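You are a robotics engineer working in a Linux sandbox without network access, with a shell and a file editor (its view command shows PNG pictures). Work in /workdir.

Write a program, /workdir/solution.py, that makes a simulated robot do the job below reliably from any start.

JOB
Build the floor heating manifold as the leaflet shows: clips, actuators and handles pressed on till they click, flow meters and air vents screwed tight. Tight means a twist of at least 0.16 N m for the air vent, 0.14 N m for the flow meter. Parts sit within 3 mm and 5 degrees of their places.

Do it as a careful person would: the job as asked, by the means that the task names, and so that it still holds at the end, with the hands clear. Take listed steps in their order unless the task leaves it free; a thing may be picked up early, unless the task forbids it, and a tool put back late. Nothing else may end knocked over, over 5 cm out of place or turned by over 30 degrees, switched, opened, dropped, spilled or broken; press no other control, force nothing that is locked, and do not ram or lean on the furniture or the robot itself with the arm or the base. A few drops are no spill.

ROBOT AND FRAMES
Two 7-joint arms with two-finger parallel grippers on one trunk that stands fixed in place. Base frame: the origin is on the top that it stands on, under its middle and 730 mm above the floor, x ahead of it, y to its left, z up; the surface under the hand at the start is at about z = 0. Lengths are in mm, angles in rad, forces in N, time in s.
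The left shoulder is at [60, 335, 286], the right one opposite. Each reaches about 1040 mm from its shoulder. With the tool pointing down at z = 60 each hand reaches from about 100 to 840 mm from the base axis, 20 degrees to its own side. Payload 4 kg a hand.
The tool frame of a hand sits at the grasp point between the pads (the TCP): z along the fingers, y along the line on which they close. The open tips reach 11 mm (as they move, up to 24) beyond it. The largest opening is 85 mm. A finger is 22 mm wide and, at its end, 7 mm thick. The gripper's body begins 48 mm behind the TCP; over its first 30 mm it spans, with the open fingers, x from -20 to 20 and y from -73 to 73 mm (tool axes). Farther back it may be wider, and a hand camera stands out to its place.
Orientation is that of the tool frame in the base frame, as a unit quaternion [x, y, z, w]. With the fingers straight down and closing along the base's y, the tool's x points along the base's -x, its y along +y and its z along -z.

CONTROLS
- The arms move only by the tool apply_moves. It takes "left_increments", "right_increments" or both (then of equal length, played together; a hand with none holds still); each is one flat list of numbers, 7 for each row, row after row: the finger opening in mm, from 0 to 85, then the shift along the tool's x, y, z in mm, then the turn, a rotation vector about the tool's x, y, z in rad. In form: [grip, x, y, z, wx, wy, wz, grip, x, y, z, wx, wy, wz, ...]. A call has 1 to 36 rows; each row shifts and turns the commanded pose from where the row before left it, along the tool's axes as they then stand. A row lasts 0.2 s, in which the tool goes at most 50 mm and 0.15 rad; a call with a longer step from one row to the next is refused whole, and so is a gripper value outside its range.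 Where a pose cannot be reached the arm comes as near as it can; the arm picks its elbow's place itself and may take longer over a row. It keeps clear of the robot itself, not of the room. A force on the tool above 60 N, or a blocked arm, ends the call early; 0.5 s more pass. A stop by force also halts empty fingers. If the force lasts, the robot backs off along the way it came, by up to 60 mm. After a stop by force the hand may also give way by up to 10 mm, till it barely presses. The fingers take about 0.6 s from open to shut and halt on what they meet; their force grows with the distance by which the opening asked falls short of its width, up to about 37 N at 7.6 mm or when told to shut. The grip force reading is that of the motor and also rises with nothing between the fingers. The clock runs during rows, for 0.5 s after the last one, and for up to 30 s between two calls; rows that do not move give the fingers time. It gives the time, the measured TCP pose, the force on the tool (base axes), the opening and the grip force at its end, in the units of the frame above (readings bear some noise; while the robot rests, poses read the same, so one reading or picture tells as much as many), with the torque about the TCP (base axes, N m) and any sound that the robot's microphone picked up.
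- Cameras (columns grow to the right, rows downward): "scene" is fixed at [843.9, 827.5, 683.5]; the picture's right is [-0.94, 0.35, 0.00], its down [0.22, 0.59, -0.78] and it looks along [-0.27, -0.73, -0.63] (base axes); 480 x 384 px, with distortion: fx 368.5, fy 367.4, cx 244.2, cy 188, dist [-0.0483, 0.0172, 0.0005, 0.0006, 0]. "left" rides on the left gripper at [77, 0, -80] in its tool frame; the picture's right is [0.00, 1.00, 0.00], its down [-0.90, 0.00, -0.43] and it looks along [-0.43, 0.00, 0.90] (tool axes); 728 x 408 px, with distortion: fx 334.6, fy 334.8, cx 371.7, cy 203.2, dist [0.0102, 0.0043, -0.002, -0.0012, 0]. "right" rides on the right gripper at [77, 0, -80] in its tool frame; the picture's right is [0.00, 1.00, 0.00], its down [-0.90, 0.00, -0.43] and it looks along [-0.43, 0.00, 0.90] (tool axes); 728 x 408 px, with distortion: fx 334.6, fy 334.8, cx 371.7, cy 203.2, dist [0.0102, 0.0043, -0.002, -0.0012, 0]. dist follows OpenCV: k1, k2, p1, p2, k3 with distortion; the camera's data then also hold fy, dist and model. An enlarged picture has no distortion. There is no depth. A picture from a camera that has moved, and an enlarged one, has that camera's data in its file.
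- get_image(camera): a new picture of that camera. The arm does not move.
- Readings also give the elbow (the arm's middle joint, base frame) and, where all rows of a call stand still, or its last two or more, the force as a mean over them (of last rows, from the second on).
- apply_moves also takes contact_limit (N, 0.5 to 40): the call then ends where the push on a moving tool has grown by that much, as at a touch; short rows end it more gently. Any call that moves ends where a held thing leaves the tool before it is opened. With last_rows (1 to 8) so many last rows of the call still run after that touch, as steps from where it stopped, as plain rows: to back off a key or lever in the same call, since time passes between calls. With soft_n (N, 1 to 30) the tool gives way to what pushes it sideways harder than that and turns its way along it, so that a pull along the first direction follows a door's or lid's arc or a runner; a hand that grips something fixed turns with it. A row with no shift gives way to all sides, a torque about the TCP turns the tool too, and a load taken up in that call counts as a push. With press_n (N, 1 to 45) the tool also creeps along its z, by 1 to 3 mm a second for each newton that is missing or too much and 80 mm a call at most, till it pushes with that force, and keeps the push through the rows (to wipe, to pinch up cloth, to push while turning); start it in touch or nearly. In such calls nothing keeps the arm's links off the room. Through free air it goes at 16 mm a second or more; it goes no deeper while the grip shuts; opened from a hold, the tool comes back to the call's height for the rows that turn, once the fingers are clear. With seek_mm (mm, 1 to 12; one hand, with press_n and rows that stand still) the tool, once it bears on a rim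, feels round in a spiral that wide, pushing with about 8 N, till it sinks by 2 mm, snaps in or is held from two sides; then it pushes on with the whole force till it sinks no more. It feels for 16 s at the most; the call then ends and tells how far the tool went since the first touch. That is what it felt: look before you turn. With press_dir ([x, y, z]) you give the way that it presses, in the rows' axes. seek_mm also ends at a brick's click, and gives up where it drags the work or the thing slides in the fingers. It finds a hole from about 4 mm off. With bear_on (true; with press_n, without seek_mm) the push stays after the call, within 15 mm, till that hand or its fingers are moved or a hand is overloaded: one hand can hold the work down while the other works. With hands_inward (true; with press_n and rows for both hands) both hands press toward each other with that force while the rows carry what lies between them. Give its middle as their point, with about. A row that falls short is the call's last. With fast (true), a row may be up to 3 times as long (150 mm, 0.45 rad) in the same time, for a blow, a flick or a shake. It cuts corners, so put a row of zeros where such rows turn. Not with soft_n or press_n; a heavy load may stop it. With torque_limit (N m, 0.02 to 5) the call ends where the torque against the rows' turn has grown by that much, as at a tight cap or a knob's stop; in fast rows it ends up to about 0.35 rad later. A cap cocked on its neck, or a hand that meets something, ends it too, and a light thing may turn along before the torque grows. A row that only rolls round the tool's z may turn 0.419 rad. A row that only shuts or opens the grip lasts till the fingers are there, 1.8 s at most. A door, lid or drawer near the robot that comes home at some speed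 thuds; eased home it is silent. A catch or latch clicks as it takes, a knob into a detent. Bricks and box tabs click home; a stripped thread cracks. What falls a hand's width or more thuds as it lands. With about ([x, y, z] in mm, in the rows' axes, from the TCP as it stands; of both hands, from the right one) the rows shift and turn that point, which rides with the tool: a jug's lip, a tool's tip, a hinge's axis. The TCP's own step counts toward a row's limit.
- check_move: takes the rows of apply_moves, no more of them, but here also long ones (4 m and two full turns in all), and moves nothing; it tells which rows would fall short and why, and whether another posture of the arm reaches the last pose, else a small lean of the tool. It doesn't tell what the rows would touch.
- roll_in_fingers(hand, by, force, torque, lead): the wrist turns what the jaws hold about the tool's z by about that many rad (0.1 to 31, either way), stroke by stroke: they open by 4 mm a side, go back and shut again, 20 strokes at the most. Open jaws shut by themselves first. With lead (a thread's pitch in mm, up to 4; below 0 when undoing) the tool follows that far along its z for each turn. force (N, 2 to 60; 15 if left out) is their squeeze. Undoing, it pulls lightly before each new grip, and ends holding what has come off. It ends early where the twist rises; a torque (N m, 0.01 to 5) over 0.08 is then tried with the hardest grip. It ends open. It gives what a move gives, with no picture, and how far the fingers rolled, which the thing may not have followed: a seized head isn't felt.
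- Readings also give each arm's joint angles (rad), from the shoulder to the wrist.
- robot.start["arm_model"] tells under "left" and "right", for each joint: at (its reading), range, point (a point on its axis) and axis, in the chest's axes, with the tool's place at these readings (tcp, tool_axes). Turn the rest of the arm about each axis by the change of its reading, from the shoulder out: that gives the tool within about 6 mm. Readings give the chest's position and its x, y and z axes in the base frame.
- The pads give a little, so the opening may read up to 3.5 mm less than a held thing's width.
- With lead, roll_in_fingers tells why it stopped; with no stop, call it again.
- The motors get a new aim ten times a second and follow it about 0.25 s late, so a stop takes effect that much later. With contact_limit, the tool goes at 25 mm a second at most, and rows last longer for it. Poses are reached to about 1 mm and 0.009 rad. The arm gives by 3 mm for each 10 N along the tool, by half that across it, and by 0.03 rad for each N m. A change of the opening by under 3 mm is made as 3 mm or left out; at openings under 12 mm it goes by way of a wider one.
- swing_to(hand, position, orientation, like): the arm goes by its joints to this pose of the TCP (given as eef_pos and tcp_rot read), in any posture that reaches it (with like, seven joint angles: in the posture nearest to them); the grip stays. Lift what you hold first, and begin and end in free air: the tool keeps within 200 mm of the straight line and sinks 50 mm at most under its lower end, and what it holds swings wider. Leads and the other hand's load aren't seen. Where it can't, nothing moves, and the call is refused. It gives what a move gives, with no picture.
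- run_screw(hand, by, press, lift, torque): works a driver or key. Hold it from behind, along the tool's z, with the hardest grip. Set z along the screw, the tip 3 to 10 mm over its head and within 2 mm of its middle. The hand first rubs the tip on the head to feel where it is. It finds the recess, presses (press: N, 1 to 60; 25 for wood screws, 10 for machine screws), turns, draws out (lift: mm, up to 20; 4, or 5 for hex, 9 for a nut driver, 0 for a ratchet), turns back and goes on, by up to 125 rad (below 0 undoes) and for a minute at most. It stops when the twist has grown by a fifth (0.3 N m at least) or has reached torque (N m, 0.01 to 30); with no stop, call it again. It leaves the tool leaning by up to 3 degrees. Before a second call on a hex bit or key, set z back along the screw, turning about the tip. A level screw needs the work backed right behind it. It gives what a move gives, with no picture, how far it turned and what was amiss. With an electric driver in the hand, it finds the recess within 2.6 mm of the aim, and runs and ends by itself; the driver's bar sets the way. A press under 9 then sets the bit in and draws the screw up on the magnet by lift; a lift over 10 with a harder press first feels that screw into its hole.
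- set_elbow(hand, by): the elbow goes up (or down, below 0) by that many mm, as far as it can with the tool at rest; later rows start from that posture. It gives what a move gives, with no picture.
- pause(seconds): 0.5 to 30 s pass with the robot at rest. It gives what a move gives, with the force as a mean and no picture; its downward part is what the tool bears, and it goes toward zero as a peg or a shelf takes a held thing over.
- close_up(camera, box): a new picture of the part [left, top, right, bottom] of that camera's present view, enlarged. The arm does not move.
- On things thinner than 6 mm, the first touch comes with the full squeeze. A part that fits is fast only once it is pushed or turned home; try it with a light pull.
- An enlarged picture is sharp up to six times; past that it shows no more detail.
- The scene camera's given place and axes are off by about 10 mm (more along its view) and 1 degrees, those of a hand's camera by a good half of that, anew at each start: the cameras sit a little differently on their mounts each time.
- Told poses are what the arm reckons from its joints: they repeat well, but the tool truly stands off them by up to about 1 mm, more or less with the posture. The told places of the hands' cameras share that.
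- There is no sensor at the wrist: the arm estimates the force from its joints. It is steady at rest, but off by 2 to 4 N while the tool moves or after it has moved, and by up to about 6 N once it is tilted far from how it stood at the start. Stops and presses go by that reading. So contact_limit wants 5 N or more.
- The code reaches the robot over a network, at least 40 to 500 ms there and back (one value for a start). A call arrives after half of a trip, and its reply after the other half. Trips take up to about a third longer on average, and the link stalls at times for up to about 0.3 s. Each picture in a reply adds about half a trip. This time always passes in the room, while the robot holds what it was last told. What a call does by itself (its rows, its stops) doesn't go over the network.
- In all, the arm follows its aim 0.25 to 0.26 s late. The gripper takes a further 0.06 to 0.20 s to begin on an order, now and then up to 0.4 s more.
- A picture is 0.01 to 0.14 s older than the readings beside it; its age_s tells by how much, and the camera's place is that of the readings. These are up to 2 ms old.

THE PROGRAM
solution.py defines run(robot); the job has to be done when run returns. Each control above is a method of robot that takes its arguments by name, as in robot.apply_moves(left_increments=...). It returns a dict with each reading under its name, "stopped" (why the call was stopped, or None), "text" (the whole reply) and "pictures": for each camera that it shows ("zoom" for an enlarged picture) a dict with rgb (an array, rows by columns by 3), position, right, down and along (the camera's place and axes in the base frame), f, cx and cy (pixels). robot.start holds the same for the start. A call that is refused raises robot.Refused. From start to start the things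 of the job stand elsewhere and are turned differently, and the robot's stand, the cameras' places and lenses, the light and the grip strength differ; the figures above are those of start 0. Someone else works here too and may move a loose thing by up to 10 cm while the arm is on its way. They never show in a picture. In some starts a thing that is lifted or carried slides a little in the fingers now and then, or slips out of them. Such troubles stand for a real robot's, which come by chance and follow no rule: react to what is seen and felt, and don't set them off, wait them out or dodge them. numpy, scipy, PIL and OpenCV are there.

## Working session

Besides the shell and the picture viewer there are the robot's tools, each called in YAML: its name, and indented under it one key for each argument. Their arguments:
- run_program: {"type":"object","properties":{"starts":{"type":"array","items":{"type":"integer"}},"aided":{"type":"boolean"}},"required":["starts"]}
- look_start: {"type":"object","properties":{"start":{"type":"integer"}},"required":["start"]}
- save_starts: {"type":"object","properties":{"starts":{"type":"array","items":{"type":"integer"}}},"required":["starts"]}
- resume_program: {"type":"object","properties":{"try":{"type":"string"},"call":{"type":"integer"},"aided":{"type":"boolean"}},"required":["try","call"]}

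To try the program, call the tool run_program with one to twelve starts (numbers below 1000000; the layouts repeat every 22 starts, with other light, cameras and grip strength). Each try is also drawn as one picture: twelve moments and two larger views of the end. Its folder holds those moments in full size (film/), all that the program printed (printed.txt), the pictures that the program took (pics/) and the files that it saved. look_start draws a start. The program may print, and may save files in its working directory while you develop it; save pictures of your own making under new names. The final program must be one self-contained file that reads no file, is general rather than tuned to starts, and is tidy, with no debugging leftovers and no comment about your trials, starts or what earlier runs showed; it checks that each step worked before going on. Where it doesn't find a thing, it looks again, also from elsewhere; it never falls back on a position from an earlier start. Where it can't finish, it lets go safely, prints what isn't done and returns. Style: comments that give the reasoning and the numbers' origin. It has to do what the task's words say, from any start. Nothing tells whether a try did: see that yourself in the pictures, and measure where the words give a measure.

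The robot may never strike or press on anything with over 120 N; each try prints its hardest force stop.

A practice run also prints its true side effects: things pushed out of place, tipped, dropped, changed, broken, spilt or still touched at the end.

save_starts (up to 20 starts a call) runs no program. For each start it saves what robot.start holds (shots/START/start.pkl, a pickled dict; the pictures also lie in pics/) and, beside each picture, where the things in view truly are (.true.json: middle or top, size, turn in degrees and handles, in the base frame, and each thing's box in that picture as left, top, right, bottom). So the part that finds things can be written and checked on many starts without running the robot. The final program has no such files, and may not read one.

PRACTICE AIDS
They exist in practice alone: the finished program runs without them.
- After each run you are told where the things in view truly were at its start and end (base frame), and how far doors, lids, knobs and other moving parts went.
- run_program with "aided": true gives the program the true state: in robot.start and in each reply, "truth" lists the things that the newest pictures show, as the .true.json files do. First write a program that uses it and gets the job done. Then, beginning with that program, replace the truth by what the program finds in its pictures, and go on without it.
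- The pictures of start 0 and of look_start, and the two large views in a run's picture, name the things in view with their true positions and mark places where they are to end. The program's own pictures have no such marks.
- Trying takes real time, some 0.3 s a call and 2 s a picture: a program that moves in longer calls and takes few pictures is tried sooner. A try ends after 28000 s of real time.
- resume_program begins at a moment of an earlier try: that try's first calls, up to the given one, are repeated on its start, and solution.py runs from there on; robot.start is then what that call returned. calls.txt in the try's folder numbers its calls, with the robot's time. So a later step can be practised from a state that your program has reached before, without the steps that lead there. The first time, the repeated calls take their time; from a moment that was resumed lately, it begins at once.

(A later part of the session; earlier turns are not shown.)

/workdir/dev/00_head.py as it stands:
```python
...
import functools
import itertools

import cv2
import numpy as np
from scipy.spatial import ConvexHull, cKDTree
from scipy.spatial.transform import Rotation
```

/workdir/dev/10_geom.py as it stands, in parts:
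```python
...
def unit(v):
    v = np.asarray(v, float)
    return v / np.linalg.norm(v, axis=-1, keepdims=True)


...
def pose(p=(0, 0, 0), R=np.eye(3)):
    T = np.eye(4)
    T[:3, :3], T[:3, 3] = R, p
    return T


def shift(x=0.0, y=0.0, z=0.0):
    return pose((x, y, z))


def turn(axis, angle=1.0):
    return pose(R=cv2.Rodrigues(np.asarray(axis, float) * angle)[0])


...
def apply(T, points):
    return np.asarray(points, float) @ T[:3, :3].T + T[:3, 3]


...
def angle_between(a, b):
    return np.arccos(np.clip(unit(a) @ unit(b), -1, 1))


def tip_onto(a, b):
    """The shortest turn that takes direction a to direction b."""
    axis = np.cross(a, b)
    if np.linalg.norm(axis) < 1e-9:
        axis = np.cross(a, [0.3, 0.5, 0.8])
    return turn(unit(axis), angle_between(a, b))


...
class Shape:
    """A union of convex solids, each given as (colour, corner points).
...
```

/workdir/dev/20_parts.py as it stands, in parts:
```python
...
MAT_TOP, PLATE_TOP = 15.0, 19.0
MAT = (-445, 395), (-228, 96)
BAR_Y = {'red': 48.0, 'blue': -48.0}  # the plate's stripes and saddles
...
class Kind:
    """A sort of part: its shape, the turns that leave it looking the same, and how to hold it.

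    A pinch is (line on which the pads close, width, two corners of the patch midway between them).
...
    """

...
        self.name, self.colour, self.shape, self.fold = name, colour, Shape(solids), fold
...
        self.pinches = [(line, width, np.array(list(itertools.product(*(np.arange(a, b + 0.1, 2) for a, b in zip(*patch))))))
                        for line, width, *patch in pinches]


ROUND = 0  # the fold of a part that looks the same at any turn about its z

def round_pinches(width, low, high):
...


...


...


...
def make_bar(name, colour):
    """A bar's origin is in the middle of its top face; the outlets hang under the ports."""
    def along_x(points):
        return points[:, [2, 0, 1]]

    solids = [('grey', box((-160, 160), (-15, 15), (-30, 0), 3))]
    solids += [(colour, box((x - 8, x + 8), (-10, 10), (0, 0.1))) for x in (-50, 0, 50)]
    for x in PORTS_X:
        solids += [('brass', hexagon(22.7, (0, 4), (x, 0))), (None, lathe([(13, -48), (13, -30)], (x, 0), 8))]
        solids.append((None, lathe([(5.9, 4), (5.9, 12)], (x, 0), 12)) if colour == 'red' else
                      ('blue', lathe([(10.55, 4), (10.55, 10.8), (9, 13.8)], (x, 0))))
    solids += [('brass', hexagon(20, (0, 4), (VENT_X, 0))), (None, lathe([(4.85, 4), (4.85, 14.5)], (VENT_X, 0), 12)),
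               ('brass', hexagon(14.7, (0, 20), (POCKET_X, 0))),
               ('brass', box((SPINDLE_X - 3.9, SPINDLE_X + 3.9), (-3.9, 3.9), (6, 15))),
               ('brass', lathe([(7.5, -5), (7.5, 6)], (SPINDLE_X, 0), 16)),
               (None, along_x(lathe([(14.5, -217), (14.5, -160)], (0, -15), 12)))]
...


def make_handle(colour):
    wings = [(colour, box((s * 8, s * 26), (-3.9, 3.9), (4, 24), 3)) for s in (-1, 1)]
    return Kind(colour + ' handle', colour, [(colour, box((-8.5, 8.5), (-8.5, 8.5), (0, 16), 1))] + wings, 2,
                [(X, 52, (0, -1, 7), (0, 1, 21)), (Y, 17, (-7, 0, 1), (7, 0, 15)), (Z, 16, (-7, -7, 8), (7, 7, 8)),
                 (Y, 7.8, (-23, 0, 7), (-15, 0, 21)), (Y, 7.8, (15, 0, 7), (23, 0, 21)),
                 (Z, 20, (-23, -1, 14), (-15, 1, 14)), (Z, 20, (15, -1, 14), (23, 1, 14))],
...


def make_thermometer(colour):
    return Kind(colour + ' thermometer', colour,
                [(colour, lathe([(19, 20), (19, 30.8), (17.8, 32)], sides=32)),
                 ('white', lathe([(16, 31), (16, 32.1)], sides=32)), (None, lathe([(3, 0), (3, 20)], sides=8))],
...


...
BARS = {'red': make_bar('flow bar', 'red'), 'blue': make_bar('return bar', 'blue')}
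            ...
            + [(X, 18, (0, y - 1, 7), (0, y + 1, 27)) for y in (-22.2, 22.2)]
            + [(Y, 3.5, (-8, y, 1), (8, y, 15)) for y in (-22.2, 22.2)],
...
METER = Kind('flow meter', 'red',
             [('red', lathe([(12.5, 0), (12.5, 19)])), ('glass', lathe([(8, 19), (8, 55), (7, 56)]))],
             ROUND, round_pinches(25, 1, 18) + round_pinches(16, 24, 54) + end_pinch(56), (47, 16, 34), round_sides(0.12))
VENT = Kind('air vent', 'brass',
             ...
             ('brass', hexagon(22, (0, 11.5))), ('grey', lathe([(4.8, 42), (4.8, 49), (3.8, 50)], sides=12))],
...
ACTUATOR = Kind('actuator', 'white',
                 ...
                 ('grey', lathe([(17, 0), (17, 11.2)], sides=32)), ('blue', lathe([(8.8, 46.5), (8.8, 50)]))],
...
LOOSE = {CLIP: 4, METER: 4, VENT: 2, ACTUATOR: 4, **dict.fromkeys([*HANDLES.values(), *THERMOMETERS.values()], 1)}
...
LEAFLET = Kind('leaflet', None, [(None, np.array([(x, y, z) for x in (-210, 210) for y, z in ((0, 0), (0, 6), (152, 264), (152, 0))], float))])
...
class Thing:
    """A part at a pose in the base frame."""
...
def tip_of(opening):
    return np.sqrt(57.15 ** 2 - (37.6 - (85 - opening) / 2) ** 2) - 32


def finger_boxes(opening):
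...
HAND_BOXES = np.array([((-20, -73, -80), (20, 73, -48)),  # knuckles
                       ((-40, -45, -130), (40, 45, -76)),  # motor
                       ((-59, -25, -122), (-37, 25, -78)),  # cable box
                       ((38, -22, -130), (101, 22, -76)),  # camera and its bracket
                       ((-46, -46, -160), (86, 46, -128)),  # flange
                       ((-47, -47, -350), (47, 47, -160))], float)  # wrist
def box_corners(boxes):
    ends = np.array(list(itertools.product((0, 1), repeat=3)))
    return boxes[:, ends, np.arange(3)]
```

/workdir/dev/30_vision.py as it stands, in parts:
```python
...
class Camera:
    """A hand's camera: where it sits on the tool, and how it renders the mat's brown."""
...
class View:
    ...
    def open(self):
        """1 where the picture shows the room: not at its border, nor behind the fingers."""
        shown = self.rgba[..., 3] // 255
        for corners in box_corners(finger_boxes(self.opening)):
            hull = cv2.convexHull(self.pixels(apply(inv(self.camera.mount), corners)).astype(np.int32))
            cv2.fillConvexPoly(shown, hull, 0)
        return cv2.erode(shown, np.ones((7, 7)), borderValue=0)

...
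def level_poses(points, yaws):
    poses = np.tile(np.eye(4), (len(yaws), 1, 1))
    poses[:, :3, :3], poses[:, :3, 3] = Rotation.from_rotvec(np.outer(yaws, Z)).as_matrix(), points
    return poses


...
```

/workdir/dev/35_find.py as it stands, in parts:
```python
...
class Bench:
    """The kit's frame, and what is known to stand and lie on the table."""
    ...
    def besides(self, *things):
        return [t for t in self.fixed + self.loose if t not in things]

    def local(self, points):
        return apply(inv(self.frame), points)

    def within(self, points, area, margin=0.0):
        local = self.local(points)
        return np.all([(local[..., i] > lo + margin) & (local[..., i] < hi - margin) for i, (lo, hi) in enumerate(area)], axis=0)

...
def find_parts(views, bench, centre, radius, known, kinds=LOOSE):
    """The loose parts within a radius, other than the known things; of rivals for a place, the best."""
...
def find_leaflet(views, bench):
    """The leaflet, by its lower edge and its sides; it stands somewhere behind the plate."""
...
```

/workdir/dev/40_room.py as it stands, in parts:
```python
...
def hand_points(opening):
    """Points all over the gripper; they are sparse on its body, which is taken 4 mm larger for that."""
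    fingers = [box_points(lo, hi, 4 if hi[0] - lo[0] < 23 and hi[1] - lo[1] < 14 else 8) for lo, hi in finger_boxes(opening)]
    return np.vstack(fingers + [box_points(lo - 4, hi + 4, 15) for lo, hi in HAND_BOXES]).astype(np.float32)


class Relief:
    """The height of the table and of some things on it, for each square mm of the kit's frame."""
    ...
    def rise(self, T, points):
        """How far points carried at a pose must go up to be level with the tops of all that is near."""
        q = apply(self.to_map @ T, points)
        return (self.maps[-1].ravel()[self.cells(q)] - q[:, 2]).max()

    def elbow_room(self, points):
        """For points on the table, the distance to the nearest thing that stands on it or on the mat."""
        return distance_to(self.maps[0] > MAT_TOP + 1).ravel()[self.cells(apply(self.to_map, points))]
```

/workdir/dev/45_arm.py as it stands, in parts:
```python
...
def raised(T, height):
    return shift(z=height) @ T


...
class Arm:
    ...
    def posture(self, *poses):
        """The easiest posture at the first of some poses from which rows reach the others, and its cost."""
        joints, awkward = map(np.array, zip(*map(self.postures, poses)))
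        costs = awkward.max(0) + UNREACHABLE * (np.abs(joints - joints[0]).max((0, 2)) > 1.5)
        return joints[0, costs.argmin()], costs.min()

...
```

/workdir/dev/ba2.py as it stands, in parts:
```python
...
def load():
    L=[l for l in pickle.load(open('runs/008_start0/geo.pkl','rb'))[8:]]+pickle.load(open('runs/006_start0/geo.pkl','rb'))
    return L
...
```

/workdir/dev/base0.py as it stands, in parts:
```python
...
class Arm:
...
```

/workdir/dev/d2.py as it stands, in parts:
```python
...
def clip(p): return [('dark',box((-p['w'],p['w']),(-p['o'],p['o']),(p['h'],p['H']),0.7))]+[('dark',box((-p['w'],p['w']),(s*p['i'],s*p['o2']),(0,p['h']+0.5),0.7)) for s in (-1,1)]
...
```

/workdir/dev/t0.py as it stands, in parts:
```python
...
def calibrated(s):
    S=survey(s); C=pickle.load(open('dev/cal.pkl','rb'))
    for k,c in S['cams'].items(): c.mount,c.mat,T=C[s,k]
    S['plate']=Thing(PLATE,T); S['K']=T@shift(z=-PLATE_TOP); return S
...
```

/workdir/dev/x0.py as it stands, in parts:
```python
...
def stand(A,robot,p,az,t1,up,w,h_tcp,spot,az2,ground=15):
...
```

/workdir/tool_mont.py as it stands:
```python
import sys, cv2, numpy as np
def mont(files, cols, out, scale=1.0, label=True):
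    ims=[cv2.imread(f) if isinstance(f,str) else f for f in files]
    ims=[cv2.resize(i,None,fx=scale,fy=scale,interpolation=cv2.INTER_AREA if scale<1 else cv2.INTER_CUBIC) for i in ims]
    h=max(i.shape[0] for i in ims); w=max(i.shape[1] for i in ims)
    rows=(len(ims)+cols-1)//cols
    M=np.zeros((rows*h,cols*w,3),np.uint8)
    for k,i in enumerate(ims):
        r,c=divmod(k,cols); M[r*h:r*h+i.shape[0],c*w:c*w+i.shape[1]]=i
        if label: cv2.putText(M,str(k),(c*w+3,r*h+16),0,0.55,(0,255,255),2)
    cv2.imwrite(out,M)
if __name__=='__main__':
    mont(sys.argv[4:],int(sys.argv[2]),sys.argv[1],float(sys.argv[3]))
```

View /workdir/v/m1.png

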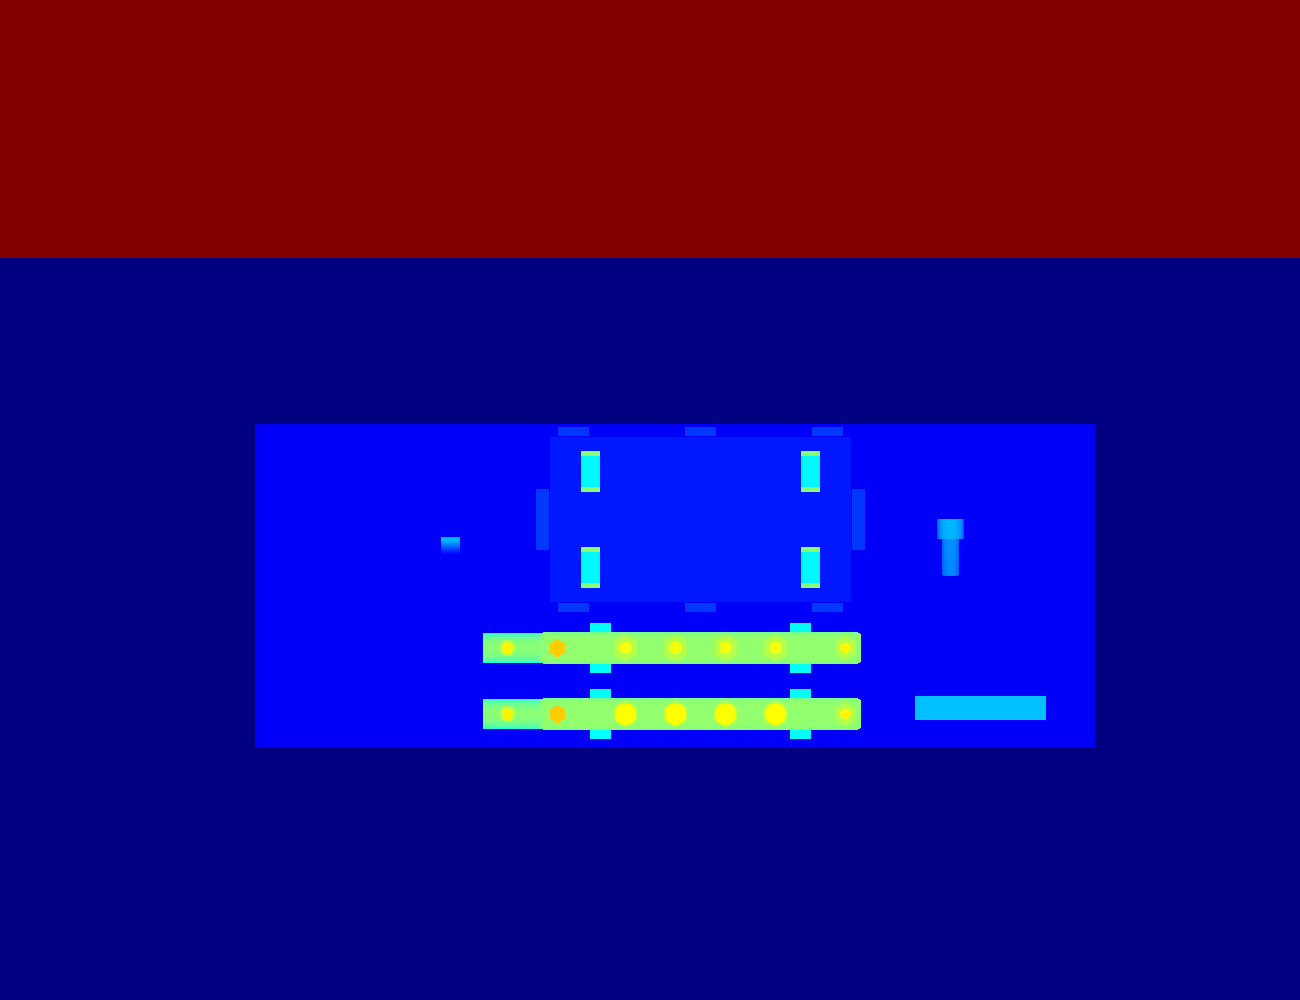

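```bash
cd /workdir; python3 - <<'E'
s=open('dev/20_parts.py').read()
s=s.replace('''    A pinch is (line on which the pads close, width, two corners of the patch midway between them).
    """

    def __init__(self, name, colour, solids, fold=1, pinches=()):
        self.name, self.colour, self.shape, self.fold = name, colour, Shape(solids), fold
''','''    A pinch is (line on which the pads close, width, two corners of the patch midway between them).
    hold is the grip from above that fits it: (height of the TCP, width along its y, opening for it).
    sides are the directions that can point up while it lies at rest.
    """

    def __init__(self, name, colour, solids, fold=1, pinches=(), hold=None, sides=()):
        self.name, self.colour, self.shape, self.fold = name, colour, Shape(solids), fold
        self.hold, self.sides = hold, np.array(sides)
''')
s=s.replace('''def round_pinches(width, low, high):
    return [(turn(Z, a)[:3, 0], width, (0, 0, low), (0, 0, high)) for a in np.radians(np.arange(0, 180, 10))]
''','''def round_pinches(width, low, high):
    return [(turn(Z, a)[:3, 0], width, (0, 0, low), (0, 0, high)) for a in np.radians(np.arange(0, 180, 15))]


def end_pinch(length):
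    return [(Z, length, (-3, -3, length / 2), (3, 3, length / 2))]


def round_sides(slope):
    return [(turn(Z, a) @ turn(Y, slope))[:3, 0] for a in np.radians(np.arange(0, 360, 15))]
''')
s=s.replace("    return Kind(name, colour, solids)\n","    return Kind(name, colour, solids, hold=(-4, 30, 48))\n")
s=s.replace("(Z, 20, (15, -1, 14), (23, 1, 14))])","(Z, 20, (15, -1, 14), (23, 1, 14))],\n                (28, 17, 35), (Y, -Y))")
s=s.replace("ROUND, round_pinches(38, 20, 30))","ROUND, round_pinches(38, 20, 30) + round_pinches(6, 1, 19), (43, 38, 54))")
s=s.replace("for y in (-22.2, 22.2)])\nMETER","for y in (-22.2, 22.2)],\n            (28, 48, 64), (X, -X))\nMETER")
s=s.replace("round_pinches(25, 1, 18) + round_pinches(16, 24, 54))","round_pinches(25, 1, 18) + round_pinches(16, 24, 54) + end_pinch(56), (47, 16, 34), round_sides(0.12))")
s=s.replace("ROUND, round_pinches(30, 14, 36))","ROUND, round_pinches(30, 14, 36) + end_pinch(50), (42, 30, 46), round_sides(0))")
s=s.replace("ROUND, round_pinches(38, 13, 42))","ROUND, round_pinches(38, 13, 42) + end_pinch(50), (42, 38, 54), round_sides(0))")
open('dev/20_parts.py','w').write(s)
E
cat > dev/50_plan.py <<'E'
# ---------------------------------------------------------------------------------------------
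# Planning.  A part is fitted with a grip from straight above.  One that lies is first stood up: it
# is taken with the hand leaning one way, and put down with the hand leaning the other way.
# ---------------------------------------------------------------------------------------------

@dataclasses.dataclass
class Grasp:
    tool: np.ndarray  # in the part's frame
    width: float
    opening: int
    cost: float = 0.0
    up: np.ndarray = None  # the part's direction that points up once it is put down


def top_grasps(kind, x=0.0):
    height, width, opening = kind.hold
    turns = np.arange(0, 2 * np.pi, np.pi / (12 if kind.fold == ROUND else 1))
    return [Grasp(shift(x, 0, height) @ turn(Z, a) @ DOWN, width, opening) for a in turns]


def lowest(corners, directions):
    return (corners @ np.transpose(directions)).min(0)


def turning_grasps(thing, ups, ground):
    """Grasps that clear the ground both as a part lies now and with one of ups pointing up."""
    kind, now, found = thing.kind, thing.T[2, :3], []
    floors = lowest(kind.shape.corners, ups)
    sideways, deep = np.meshgrid(np.arange(-12, 13, 4), np.arange(-8, 25, 1.0), indexing='ij')
    for line, width, patch in kind.pinches:
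        slope, tip, opening = abs(line @ now), tip_of(width), int(width) + 16
        if slope > 0.65:
            continue
        hand = np.vstack([box_corners(boxes).reshape(-1, 3) for boxes in (finger_boxes(width), finger_boxes(opening))]
                         + [box_corners(HAND_BOXES + [[-6] * 3, [6] * 3]).reshape(-1, 3)])
        for y, lean in itertools.product((line, -line), np.radians(np.arange(-65, 66, 5))):
            z = apply(turn(y, lean), unit((line @ now) * line - now))
            R = np.column_stack([np.cross(y, z), y, z])
            tilts, slopes = np.arccos(np.clip(-ups @ z, -1, 1)), np.abs(ups @ y)
            k = (tilts + 2 * slopes).argmin()
            if tilts[k] > 1.2 or slopes[k] > 0.3:
                continue
            # The pads are 22 wide and 37 long, and a part is safe only 2 mm within their rim.
            places = patch.mean(0) + sideways[..., None] * R[:, 0] + (deep[..., None] - tip) * z
            on_pad = (patch - places[..., None, :]) @ R
            held = (np.abs(on_pad[..., 0]) < 9) & (np.abs(on_pad[..., 2] - tip + 18.5) < 16.5)
            spread = np.hypot(*(np.where(held, on_pad[..., i], -99).max(2) - np.where(held, on_pad[..., i], 99).min(2) for i in (0, 2)))
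            spread *= held.any(2)
            centre = (held @ patch) / np.maximum(held.sum(2), 1)[..., None]
            clear = np.minimum(places @ now + lowest(hand, [now @ R]) + thing.T[2, 3] - ground,
                               places @ ups[k] + lowest(hand, [ups[k] @ R]) - floors[k])
            costs = (0.25 * np.maximum(14 - spread, 0) + 0.03 * np.abs(sideways) + 0.3 * np.maximum(4.5 - clear, 0)
                     + 0.03 * np.linalg.norm(centre - kind.shape.middle, axis=2)
                     + 0.1 * np.maximum(np.where(held, on_pad[..., 2], 99).min(2) - tip + 9, 0)
                     + UNREACHABLE * ((spread < 5) | (clear < HEADROOM + 0.3)))
            costs += 8 / width + 3 * (slope + slopes[k]) + 2 * sum(max(a - 0.5, 0) ** 2 for a in (abs(lean), tilts[k]))
            found += [Grasp(pose(places[i, j], R), width, opening, costs[i, j], ups[k])
                      for i, j in enumerate(costs.argmin(1)) if costs[i, j] < UNREACHABLE]
    return sorted(found, key=lambda grasp: grasp.cost)[:1500]


def only_pads_touch(kind, grasp):
    """Whether the rest of a part keeps clear of the closing fingers and of the palm."""
    boxes = np.vstack([finger_boxes(w) for w in (grasp.width + 2, grasp.opening)] + [HAND_BOXES]) + [[-2, 0, -2], [2, 0, 2]]
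    q = apply(inv(grasp.tool), kind.shape.skin)[:, None]
    return not ((q > boxes[:, 0]) & (q < boxes[:, 1])).all(2).any()


def crowding(room):
    """The cost of a margin: parts are placed to about a mm, so 2 mm is the least that will do."""
    return np.interp(room, [0, 2, 4, 6, 9], [UNREACHABLE, 2.5, 0.9, 0.3, 0])


class Planner:
    """Ways to take one thing and to put it down, among the others as they now stand."""

    def __init__(self, bench, thing):
        self.bench, self.thing = bench, thing
        self.others = Relief(bench, bench.besides(thing))
        self.all = Relief(bench, bench.besides(thing) + [thing])

    def free(self, grasps):
        """The grasps that have room for the open and the closed fingers, best first; a narrower opening if need be."""
        found = []
        for (width, opening), group in itertools.groupby(sorted(grasps, key=lambda g: g.width), lambda g: (g.width, g.opening)):
            group = list(group)
            poses = np.array([self.thing.T @ grasp.tool for grasp in group])
            shut = self.others.room(poses, hand_points(int(width)))
            for size in (opening, opening - 6):
                room = np.minimum(shut, self.all.room(poses, hand_points(size)))
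                found += [dataclasses.replace(grasp, opening=size, cost=grasp.cost + cost)
                          for grasp, cost in zip(group, crowding(room)) if cost < UNREACHABLE]
        return sorted(found, key=lambda grasp: grasp.cost)

    def picks(self, arms, grasps, also=lambda arm, grasp: 0, count=60):
        """(cost, arm, grasp) for the best grasps that an arm can reach, best first."""
        found = []
        for grasp in self.free(grasps):
            T = self.thing.T @ grasp.tool
            for arm in arms:
                cost = arm.cost(T)
                if cost < UNREACHABLE and only_pads_touch(self.thing.kind, grasp):
                    cost = grasp.cost + arm.cost(raised(T, 70), T) + also(arm, grasp)
                    found += [(cost, arm, grasp)] * bool(cost < UNREACHABLE)
            if len(found) >= count:
                break
        return sorted(found, key=lambda pick: pick[0])

    def spots(self, arm, toward):
        """(cost, point) for free places on level ground, well within reach and on the way to a point."""
        bench = self.bench
        points = apply(bench.frame, [(x, y, 0) for x in range(-560, 440, 20) for y in range(-220, 200, 20)])
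        on_mat, near_mat = (bench.within(points, MAT, margin) for margin in (32, -32))
        points[:, 2] = MAT_TOP * on_mat
        room, reach = self.others.elbow_room(points), np.linalg.norm((points - arm.shoulder)[:, :2], axis=1)
        way = sum(np.linalg.norm((points - end)[:, :2], axis=1) for end in (self.thing.middle, toward))
        costs = way / 300 + np.maximum(75 - room, 0) / 12 + 1.0 * ~on_mat + np.maximum(np.abs(reach - 480) - 100, 0) / 40
        costs[(near_mat & ~on_mat) | (room < 42)] = UNREACHABLE
        best = []
        for i in np.argsort(costs):
            if costs[i] < UNREACHABLE and len(best) < 14 and all(np.linalg.norm(points[i] - p) > 35 for _, p in best):
                best.append((costs[i], points[i]))
        return best

    def put_downs(self, arm, grasp, spots):
        """The best tool pose to let go at, with the grasp's side up, and its cost."""
        shape = self.thing.kind.shape
        rest = tip_onto(grasp.up, Z) @ shift(*-shape.middle)
        rest = raised(rest, -apply(rest, shape.corners)[:, 2].min()) @ grasp.tool
        yaws = np.radians(np.arange(0, 360, 15))
        poses = np.concatenate([level_poses(point, yaws) @ rest for _, point in spots])
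        costs = np.repeat([cost for cost, _ in spots], len(yaws)) + 2 * crowding(self.others.room(poses, hand_points(grasp.opening)) - 3)
        picked = arm.posture(self.thing.T @ grasp.tool)[0]
        for i in np.flatnonzero(costs < UNREACHABLE):
            joints, cost = arm.posture(poses[i])
            costs[i] += cost + 0.15 * np.abs(joints - picked).sum()
        for i in np.argsort(costs)[:20]:
            if arm.cost(raised(poses[i], 70), poses[i]) < UNREACHABLE:
                return poses[i], costs[i]
        return None, UNREACHABLE

    def move(self, arms, ups, toward):
        """(cost, arm, grasp, tool pose to let go at) that leaves the thing on a free place with one of ups up."""
        ground = self.bench.ground(apply(self.thing.T, self.thing.kind.shape.corners)).min()
        picks = self.picks(arms, turning_grasps(self.thing, np.reshape(ups, (-1, 3)), ground))
        spots = {arm: self.spots(arm, toward) for arm in arms}
        plans, tried = [], []
        for cost, arm, grasp in picks:
            if spots[arm] and len(plans) < 3 and not any(a is arm and np.allclose(R, grasp.tool[:3, :3]) for a, R in tried):
                tried.append((arm, grasp.tool[:3, :3]))
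                T, more = self.put_downs(arm, grasp, spots[arm])
                plans += [(cost + more, arm, grasp, T)] * bool(more < UNREACHABLE)
        return min(plans, key=lambda plan: plan[0], default=None)


def sight(point, distance, yaw, lean=(0, 0, 0)):
    """The tool's pose from which the camera looks straight at a point."""
    return shift(*point) @ turn(lean) @ turn(Z, yaw) @ DOWN @ shift(*-apply(Camera.TOLD, distance * Z))


def viewpoints(arm, relief, point, distance, yaws):
    """(cost, pose) from which an arm can look at a point; it leans in or out where it has to."""
    outward, found = np.cross(unit((point - arm.shoulder) * [1, 1, 0]), Z), []
    for yaw in yaws:
        for lean in (0, 0.2, -0.2, 0.4, -0.4, 0.6, 0.8):
            for back in (0, 40, 80, 140, 200):
                T = sight(point, distance + back, yaw, lean * outward)
                if relief.rise(T, hand_points(85)) < -25:
                    cost = arm.cost(T) + 2 * abs(lean) + back / 80
                    found += [(cost, T)] * bool(cost < UNREACHABLE)
                    break
    return found
E
sed -i '1i import dataclasses' dev/00_head.py
cat > dev/t9.py <<'E'
exec(open('dev/t0.py').read())
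for f in ('40_room','45_arm','50_plan'): exec(compile(open(f'dev/{f}.py').read(),f,'exec'))
import os
class R: start=pickle.load(open('shots/0/start.pkl','rb'))
arms=[Arm(R,s) for s in ('left','right')]
kinds={k.name:k for k in [*LOOSE,LEAFLET]}
for s in map(int,sys.argv[1:]):
    S=calibrated(s); B=Bench(S['plate']); K=B.frame
    if not os.path.exists(f'dev/found{s}.pkl'):
        known=[B.plate]+[Thing(BARS[c],K@shift(0,v,66)) for c,v in (('red',-128.5),('blue',-194.5))]
        lf=find_leaflet(S['get']('area')+S['get']('plate'),B)[0]; known.append(lf); allf=[]
        for side,sg in (('left',1),('right',-1)):
            allf+=find_parts(S['get']('area',side),B,apply(K,[sg*380,0,0]),340,known+allf)
        pickle.dump([(t.kind.name,t.T,t.quality) for t in allf+[lf]],open(f'dev/found{s}.pkl','wb'))
    F=pickle.load(open(f'dev/found{s}.pkl','rb'))
    B.furniture.append(Thing(LEAFLET,F[-1][1])); B.loose=[Thing(kinds[n],T) for n,T,q in F[:-1] if q>.48]
    B.bars={c:Thing(BARS[c],K@shift(0,v,77)) for c,v in BAR_Y.items()}
    for t in B.loose:
        t0=time.time(); 
        if t.kind.fold==ROUND: t.T=t.T@turn(Z,np.arctan2(-t.T[2,0],t.T[2,1]))
        P=Planner(B,t); how='top'; r=P.picks(arms,top_grasps(t.kind)) if t.tilt<.5 else None; r=r and r[0]
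        if not r: how='stand'; r=P.move(arms,Z,K[:3,3])
        if not r and len(t.kind.sides): how='LAY'; r=P.move(arms,t.kind.sides,K[:3,3])
        o='%d %-16s %s t%3d %.1fs '%(s,t.kind.name,B.local(t.middle).round(),np.degrees(t.tilt),time.time()-t0)
        if r:
            g=r[2]; T=t.T@g.tool; o+='%s c%.1f/%.1f %s w%d/%d lean %d'%(how,r[0],g.cost,r[1].side[0],g.width,g.opening,np.degrees(angle_between(T[:3,2],-Z))*np.sign(T[2,0]))
            if len(r)>3: o+=' -> %d at %s'%(np.degrees(angle_between(r[3][:3,2],-Z))*np.sign(r[3][2,0]),B.local(r[3][:3,3]).round())
        else: o+='NONE'
        print(o)
E
OMP_NUM_THREADS=1 python3 dev/t9.py 0 > v/o0.txt 2>&1 & OMP_NUM_THREADS=1 python3 dev/t9.py 6 > v/o1.txt 2>&1; wait; cat v/o0.txt v/o1.txt
```

```text
0 flow meter       [348.  41.  25.] t 95 0.4s stand c9.2/4.8 l w16/32 lean -29 -> 65 at [321.  66.  59.]
0 flow meter       [200.  34.  26.] t 97 0.8s LAY c4.9/3.6 l w56/72 lean -9 -> -8 at [242.  -2.  43.]
0 flow meter       [234. 121.  10.] t 97 0.7s LAY c6.8/3.8 l w56/72 lean -16 -> 6 at [301. -95.  45.]
0 flow meter       [451. -55.  11.] t 96 0.3s stand c9.0/4.9 l w16/32 lean -29 -> 66 at [379. -89.  63.]
0 air vent         [ 210. -101.   29.] t 83 0.4s stand c2.9/1.1 l w30/46 lean -30 -> 53 at [256. -80.  52.]
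0 air vent         [334. -23.  29.] t 91 0.4s stand c3.1/1.1 l w30/46 lean 50 -> -41 at [293. -23.  49.]
0 red thermometer  [ 315. -189.   37.] t  4 0.1s top c0.9/0.9 l w38/54 lean -4
0 blue thermometer [ 245. -189.   37.] t  4 0.1s top c0.9/0.9 l w38/54 lean -4
0 blue thermometer [ 67. -29.  30.] t 56 0.3s NONE
0 actuator         [-290.  -31.   41.] t  0 0.3s top c0.3/0.3 l w38/54 lean 0
0 blue handle      [-361. -227.   25.] t 90 0.5s LAY c3.5/1.0 r w52/68 lean -5 -> -5 at [-180. -160.   42.]
0 actuator         [-375.   66.   34.] t 91 0.3s stand c4.3/1.7 r w38/54 lean -25 -> 66 at [-396.    4.   54.]
0 red handle       [-271. -125.   25.] t 91 0.5s LAY c2.6/1.0 r w52/68 lean -1 -> 1 at [-199. -141.   42.]
0 actuator         [-234.   44.   34.] t 93 0.6s LAY c7.0/3.7 l w38/54 lean -21 -> -18 at [   5. -156.   51.]
0 clip             [-467. -169.   22.] t159 0.4s LAY c7.1/3.3 r w48/64 lean -43 -> 56 at [-502. -154.   26.]
0 actuator         [-482.  -43.   19.] t 90 0.4s stand c4.3/2.0 r w38/48 lean -25 -> 65 at [-415.  -44.   50.]
0 clip             [-366. -139.   24.] t 91 0.2s stand c6.2/1.7 r w48/64 lean -30 -> 61 at [-338. -140.   46.]
0 clip             [-258. -218.   24.] t 87 0.7s LAY c2.6/0.6 r w48/64 lean -5 -> -2 at [-201. -179.   43.]
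6 flow meter       [ 247. -100.   26.] t 92 0.5s stand c6.1/3.9 l w16/32 lean -24 -> 67 at [258.  50.  63.]
6 air vent         [375. -54.  31.] t 90 0.5s stand c3.1/1.0 l w30/46 lean -34 -> 55 at [287.  12.  49.]
6 flow meter       [ 381. -135.   27.] t104 1.0s LAY c4.3/2.5 l w25/41 lean 14 -> 7 at [261. -11.  46.]
6 air vent         [188. -75.  31.] t109 0.6s LAY c2.3/0.8 l w30/46 lean -19 -> -39 at [251.  47.  46.]
6 flow meter       [ 440. -231.   11.] t 92 0.8s LAY c5.5/3.3 l w56/72 lean 35 -> 8 at [281.  -3.  45.]
6 red thermometer  [ 314. -189.   37.] t  1 0.9s stand c3.8/1.9 l w38/54 lean -30 -> -29 at [274.  -6.  54.]
6 blue thermometer [ 245. -189.   37.] t  4 0.1s top c0.7/0.3 l w38/54 lean -4
6 blue handle      [-392. -222.   24.] t 86 0.3s stand c5.6/2.8 r w52/68 lean 55 -> -31 at [  -0. -193.   43.]
6 actuator         [-414.  -34.   34.] t 92 0.4s stand c3.3/1.0 l w38/54 lean -45 -> 47 at [-387.   20.   48.]
6 actuator         [-219.   21.   34.] t 91 0.5s LAY c4.4/2.8 l w50/66 lean -20 -> -4 at [-302.   51.   48.]
6 actuator         [-277.  -48.   34.] t 90 0.4s stand c4.2/1.4 l w38/54 lean -25 -> 65 at [-335.   64.   49.]
6 clip             [-334. -128.   23.] t 89 0.2s stand c5.0/2.2 r w48/64 lean 45 -> -44 at [-186. -180.   45.]
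6 red handle       [-459. -224.   18.] t 24 0.5s stand c4.0/1.3 l w17/33 lean 15 -> 39 at [-336.   33.   45.]
6 clip             [-258. -185.   24.] t 92 0.3s stand c3.2/1.4 r w48/64 lean -35 -> 57 at [-206. -181.   43.]
6 actuator         [-248.  190.   18.] t 89 0.3s stand c4.2/1.4 l w38/54 lean -24 -> 64 at [-335.   64.   49.]
6 clip             [-415. -113.   29.] t  2 0.1s top c0.9/0.9 l w48/64 lean -2
6 clip             [-466. -133.   15.] t 87 0.2s stand c8.1/5.1 r w48/64 lean 53 -> -37 at [-186. -182.   46.]
```

```bash
cd /workdir; cat > dev/t10.py <<'E'
sys_argv=__import__('sys').argv; idx=[int(x) for x in sys_argv[2:]]; del sys_argv[2:]
exec(open('dev/t9.py').read().split("    for t in B.loose:")[0])
for i in idx:
    t=B.loose[i]
    if t.kind.fold==ROUND: t.T=t.T@turn(Z,np.arctan2(-t.T[2,0],t.T[2,1]))
    P=Planner(B,t); ground=B.ground(apply(t.T,t.kind.shape.corners)).min()
    G=turning_grasps(t,Z[None],ground); F=P.free(G); print(t.kind.name,len(G),len(F),'low',apply(t.T,t.kind.shape.corners)[:,2].min(),t.T[:3,2])
    def sh(g):
        T=t.T@g.tool; return 'c%.1f w%d/%d lean %d at %s pads %d room %d %d ik %.1f %.1f'%(g.cost,g.width,g.opening,np.degrees(angle_between(T[:3,2],-Z))*np.sign(T[2,0]),g.tool[:3,3].round(),only_pads_touch(t.kind,g),P.others.room(T,hand_points(int(g.width)))[0],P.all.room(T,hand_points(g.opening))[0],arms[0].cost(T),arms[1].cost(T))
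    for g in G[:6]: print('  G',sh(g))
    for g in F[:3]: print('  F',sh(g))
    print([(round(c,1),B.local(p).round()[:2].tolist()) for c,p in P.spots(arms[1],K[:3,3])][:5])
E
OMP_NUM_THREADS=1 python3 dev/t10.py 0 0 1 3 10 12 17
```

```text
flow meter 19 9 low 14.35011235739138 [-0.31 -0.95 -0.1 ]
  G c3.3 w16/32 lean 54 at [ 0. 18. 41.] pads 0 room 9 2 ik 1.0 0.2
  G c3.4 w16/32 lean 59 at [ 0. 16. 40.] pads 0 room -1 -1 ik 0.9 0.3
  G c3.4 w16/32 lean 50 at [ 0. 18. 39.] pads 0 room -1 2 ik 1.2 0.1
  G c3.5 w16/32 lean -29 at [ 0. 21. 40.] pads 0 room -1 2 ik 1.0 0.3
  G c3.5 w16/32 lean 50 at [ 0. 19. 46.] pads 0 room -1 4 ik 1.1 0.1
  G c3.5 w16/32 lean 59 at [ 0. 16. 48.] pads 1 room -1 -1 ik 0.8 0.3
  F c4.8 w16/32 lean -29 at [ 0. 22. 44.] pads 1 room 12 6 ik 1.0 0.2
  F c4.9 w16/32 lean -29 at [ 0. 22. 49.] pads 1 room 12 6 ik 1.0 0.2
  F c4.9 w16/32 lean 45 at [ 0. 20. 45.] pads 0 room 12 4 ik 1.1 0.0
[(np.float64(3.6), [-180.0, -160.0]), (np.float64(4.1), [-380.0, -40.0]), (np.float64(4.4), [80.0, 140.0]), (np.float64(4.4), [-200.0, -120.0]), (np.float64(4.9), [120.0, 140.0])]
flow meter 24 0 low 15.036525324658543 [ 0.98 -0.13 -0.14]
  G c2.7 w16/32 lean 59 at [ 0. 16. 40.] pads 0 room -1 -1 ik 2.5 102.4
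  G c2.7 w16/32 lean 54 at [ 0. 17. 40.] pads 0 room -1 -1 ik 1.2 102.2
  G c3.1 w16/32 lean -40 at [ 0. 19. 37.] pads 0 room -1 -1 ik 0.0 102.1
  G c3.2 w16/32 lean -40 at [ 0. 20. 42.] pads 0 room -1 -1 ik 0.0 102.1
  G c3.2 w16/32 lean -35 at [ 0. 20. 36.] pads 0 room -1 -1 ik 0.0 102.1
  G c3.3 w16/32 lean 50 at [ 0. 18. 40.] pads 0 room -1 -1 ik 0.8 102.1
[(np.float64(3.1), [-180.0, -160.0]), (np.float64(3.6), [-380.0, -40.0]), (np.float64(4.0), [-200.0, -120.0]), (np.float64(4.0), [80.0, 140.0]), (np.float64(4.5), [-20.0, -160.0])]
flow meter 24 3 low -0.19684196482129224 [-0.73 -0.68 -0.12]
  G c3.2 w16/32 lean 54 at [ 0. 18. 41.] pads 0 room -1 -1 ik 101.7 0.3
  G c3.3 w16/32 lean 49 at [ 0. 18. 40.] pads 0 room -1 -1 ik 101.6 101.8
  G c3.4 w16/32 lean 59 at [ 0. 16. 40.] pads 0 room -1 -1 ik 101.7 0.0
  G c3.4 w16/32 lean -29 at [ 0. 20. 35.] pads 0 room 0 0 ik 0.6 102.1
  G c3.5 w16/32 lean -29 at [ 0. 21. 39.] pads 0 room 2 2 ik 0.6 102.1
  G c3.5 w16/32 lean 59 at [ 0. 17. 48.] pads 1 room -1 -1 ik 101.8 0.0
  F c4.9 w16/32 lean -29 at [ 0. 22. 49.] pads 1 room 12 6 ik 0.8 102.1
  F c6.0 w16/32 lean -29 at [ 0. 21. 39.] pads 0 room 2 2 ik 0.6 102.1
  F c7.1 w16/26 lean -29 at [ 0. 22. 49.] pads 1 room 12 2 ik 0.8 102.1
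[(np.float64(3.8), [-180.0, -160.0]), (np.float64(4.5), [-380.0, -40.0]), (np.float64(4.7), [-200.0, -120.0]), (np.float64(4.9), [80.0, 140.0]), (np.float64(5.1), [-20.0, -160.0])]
blue handle 31 8 low 14.626390270907741 [ 0.62 -0.79 -0.  ]
  G c0.8 w52/68 lean -40 at [ 0.  9. 27.] pads 1 room -1 -1 ik 103.1 102.1
  G c0.9 w52/68 lean 50 at [ 0.  6. 27.] pads 1 room -1 -1 ik 103.7 102.5
  G c0.9 w52/68 lean -35 at [ 0. 10. 26.] pads 1 room -1 -1 ik 102.7 102.1
  G c1.0 w52/68 lean 55 at [ 0.  5. 28.] pads 1 room -1 -1 ik 104.1 102.7
  G c1.0 w52/68 lean -45 at [ 0.  9. 28.] pads 1 room -1 -1 ik 103.4 102.3
  G c1.1 w52/68 lean -30 at [ 0. 11. 25.] pads 1 room -1 -1 ik 102.3 102.1
  F c2.9 w52/68 lean 60 at [ 0. 13. 28.] pads 1 room 12 6 ik 104.5 103.0
  F c3.0 w52/68 lean 55 at [ 0. 14. 27.] pads 1 room 12 6 ik 104.1 102.8
  F c3.3 w52/68 lean -30 at [ 0. 17. 24.] pads 1 room 12 6 ik 102.4 102.1
[(np.float64(2.3), [-180.0, -160.0]), (np.float64(2.3), [-380.0, -40.0]), (np.float64(3.2), [-200.0, -120.0]), (np.float64(3.7), [-560.0, -120.0]), (np.float64(3.7), [-340.0, -80.0])]
red handle 2 0 low 15.676811714049977 [ 0.32  0.95 -0.03]
  G c4.0 w52/68 lean 55 at [ 0. 16. 29.] pads 1 room 0 6 ik 0.0 102.2
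  G c4.3 w52/68 lean 60 at [ 0. 15. 31.] pads 1 room -1 -1 ik 0.0 103.0
[(np.float64(1.3), [-200.0, -140.0]), (np.float64(1.5), [-260.0, -120.0]), (np.float64(2.2), [-380.0, -40.0]), (np.float64(3.2), [-180.0, -180.0]), (np.float64(3.2), [-300.0, -100.0])]
clip 150 48 low 13.152650906071774 [0.6  0.8  0.05]
  G c0.7 w48/64 lean 45 at [-13.   0.  29.] pads 1 room -1 -1 ik 102.1 102.8
  G c0.7 w48/64 lean -45 at [-13.   0.  29.] pads 1 room -1 -1 ik 102.1 102.8
  G c0.7 w48/64 lean -40 at [-15.   0.  27.] pads 1 room -1 6 ik 102.1 102.5
  G c0.7 w48/64 lean 50 at [-11.   0.  29.] pads 1 room -1 -1 ik 102.1 103.1
  G c0.7 w48/64 lean 45 at [-8.  0. 28.] pads 1 room -1 -1 ik 102.1 102.8
  G c0.7 w48/64 lean -45 at [-8.  0. 28.] pads 1 room -1 -1 ik 102.1 102.8
  F c1.1 w48/64 lean 45 at [-18.   0.  28.] pads 1 room 12 6 ik 102.1 102.8
  F c1.1 w48/64 lean -45 at [-18.   0.  28.] pads 1 room 12 6 ik 102.1 102.8
  F c1.1 w48/64 lean 50 at [-16.   0.  29.] pads 1 room 12 6 ik 102.1 103.1
[(np.float64(1.9), [-200.0, -180.0]), (np.float64(2.2), [-180.0, -140.0]), (np.float64(2.4), [-380.0, -40.0]), (np.float64(3.8), [-340.0, -80.0]), (np.float64(4.0), [-560.0, -120.0])]
```

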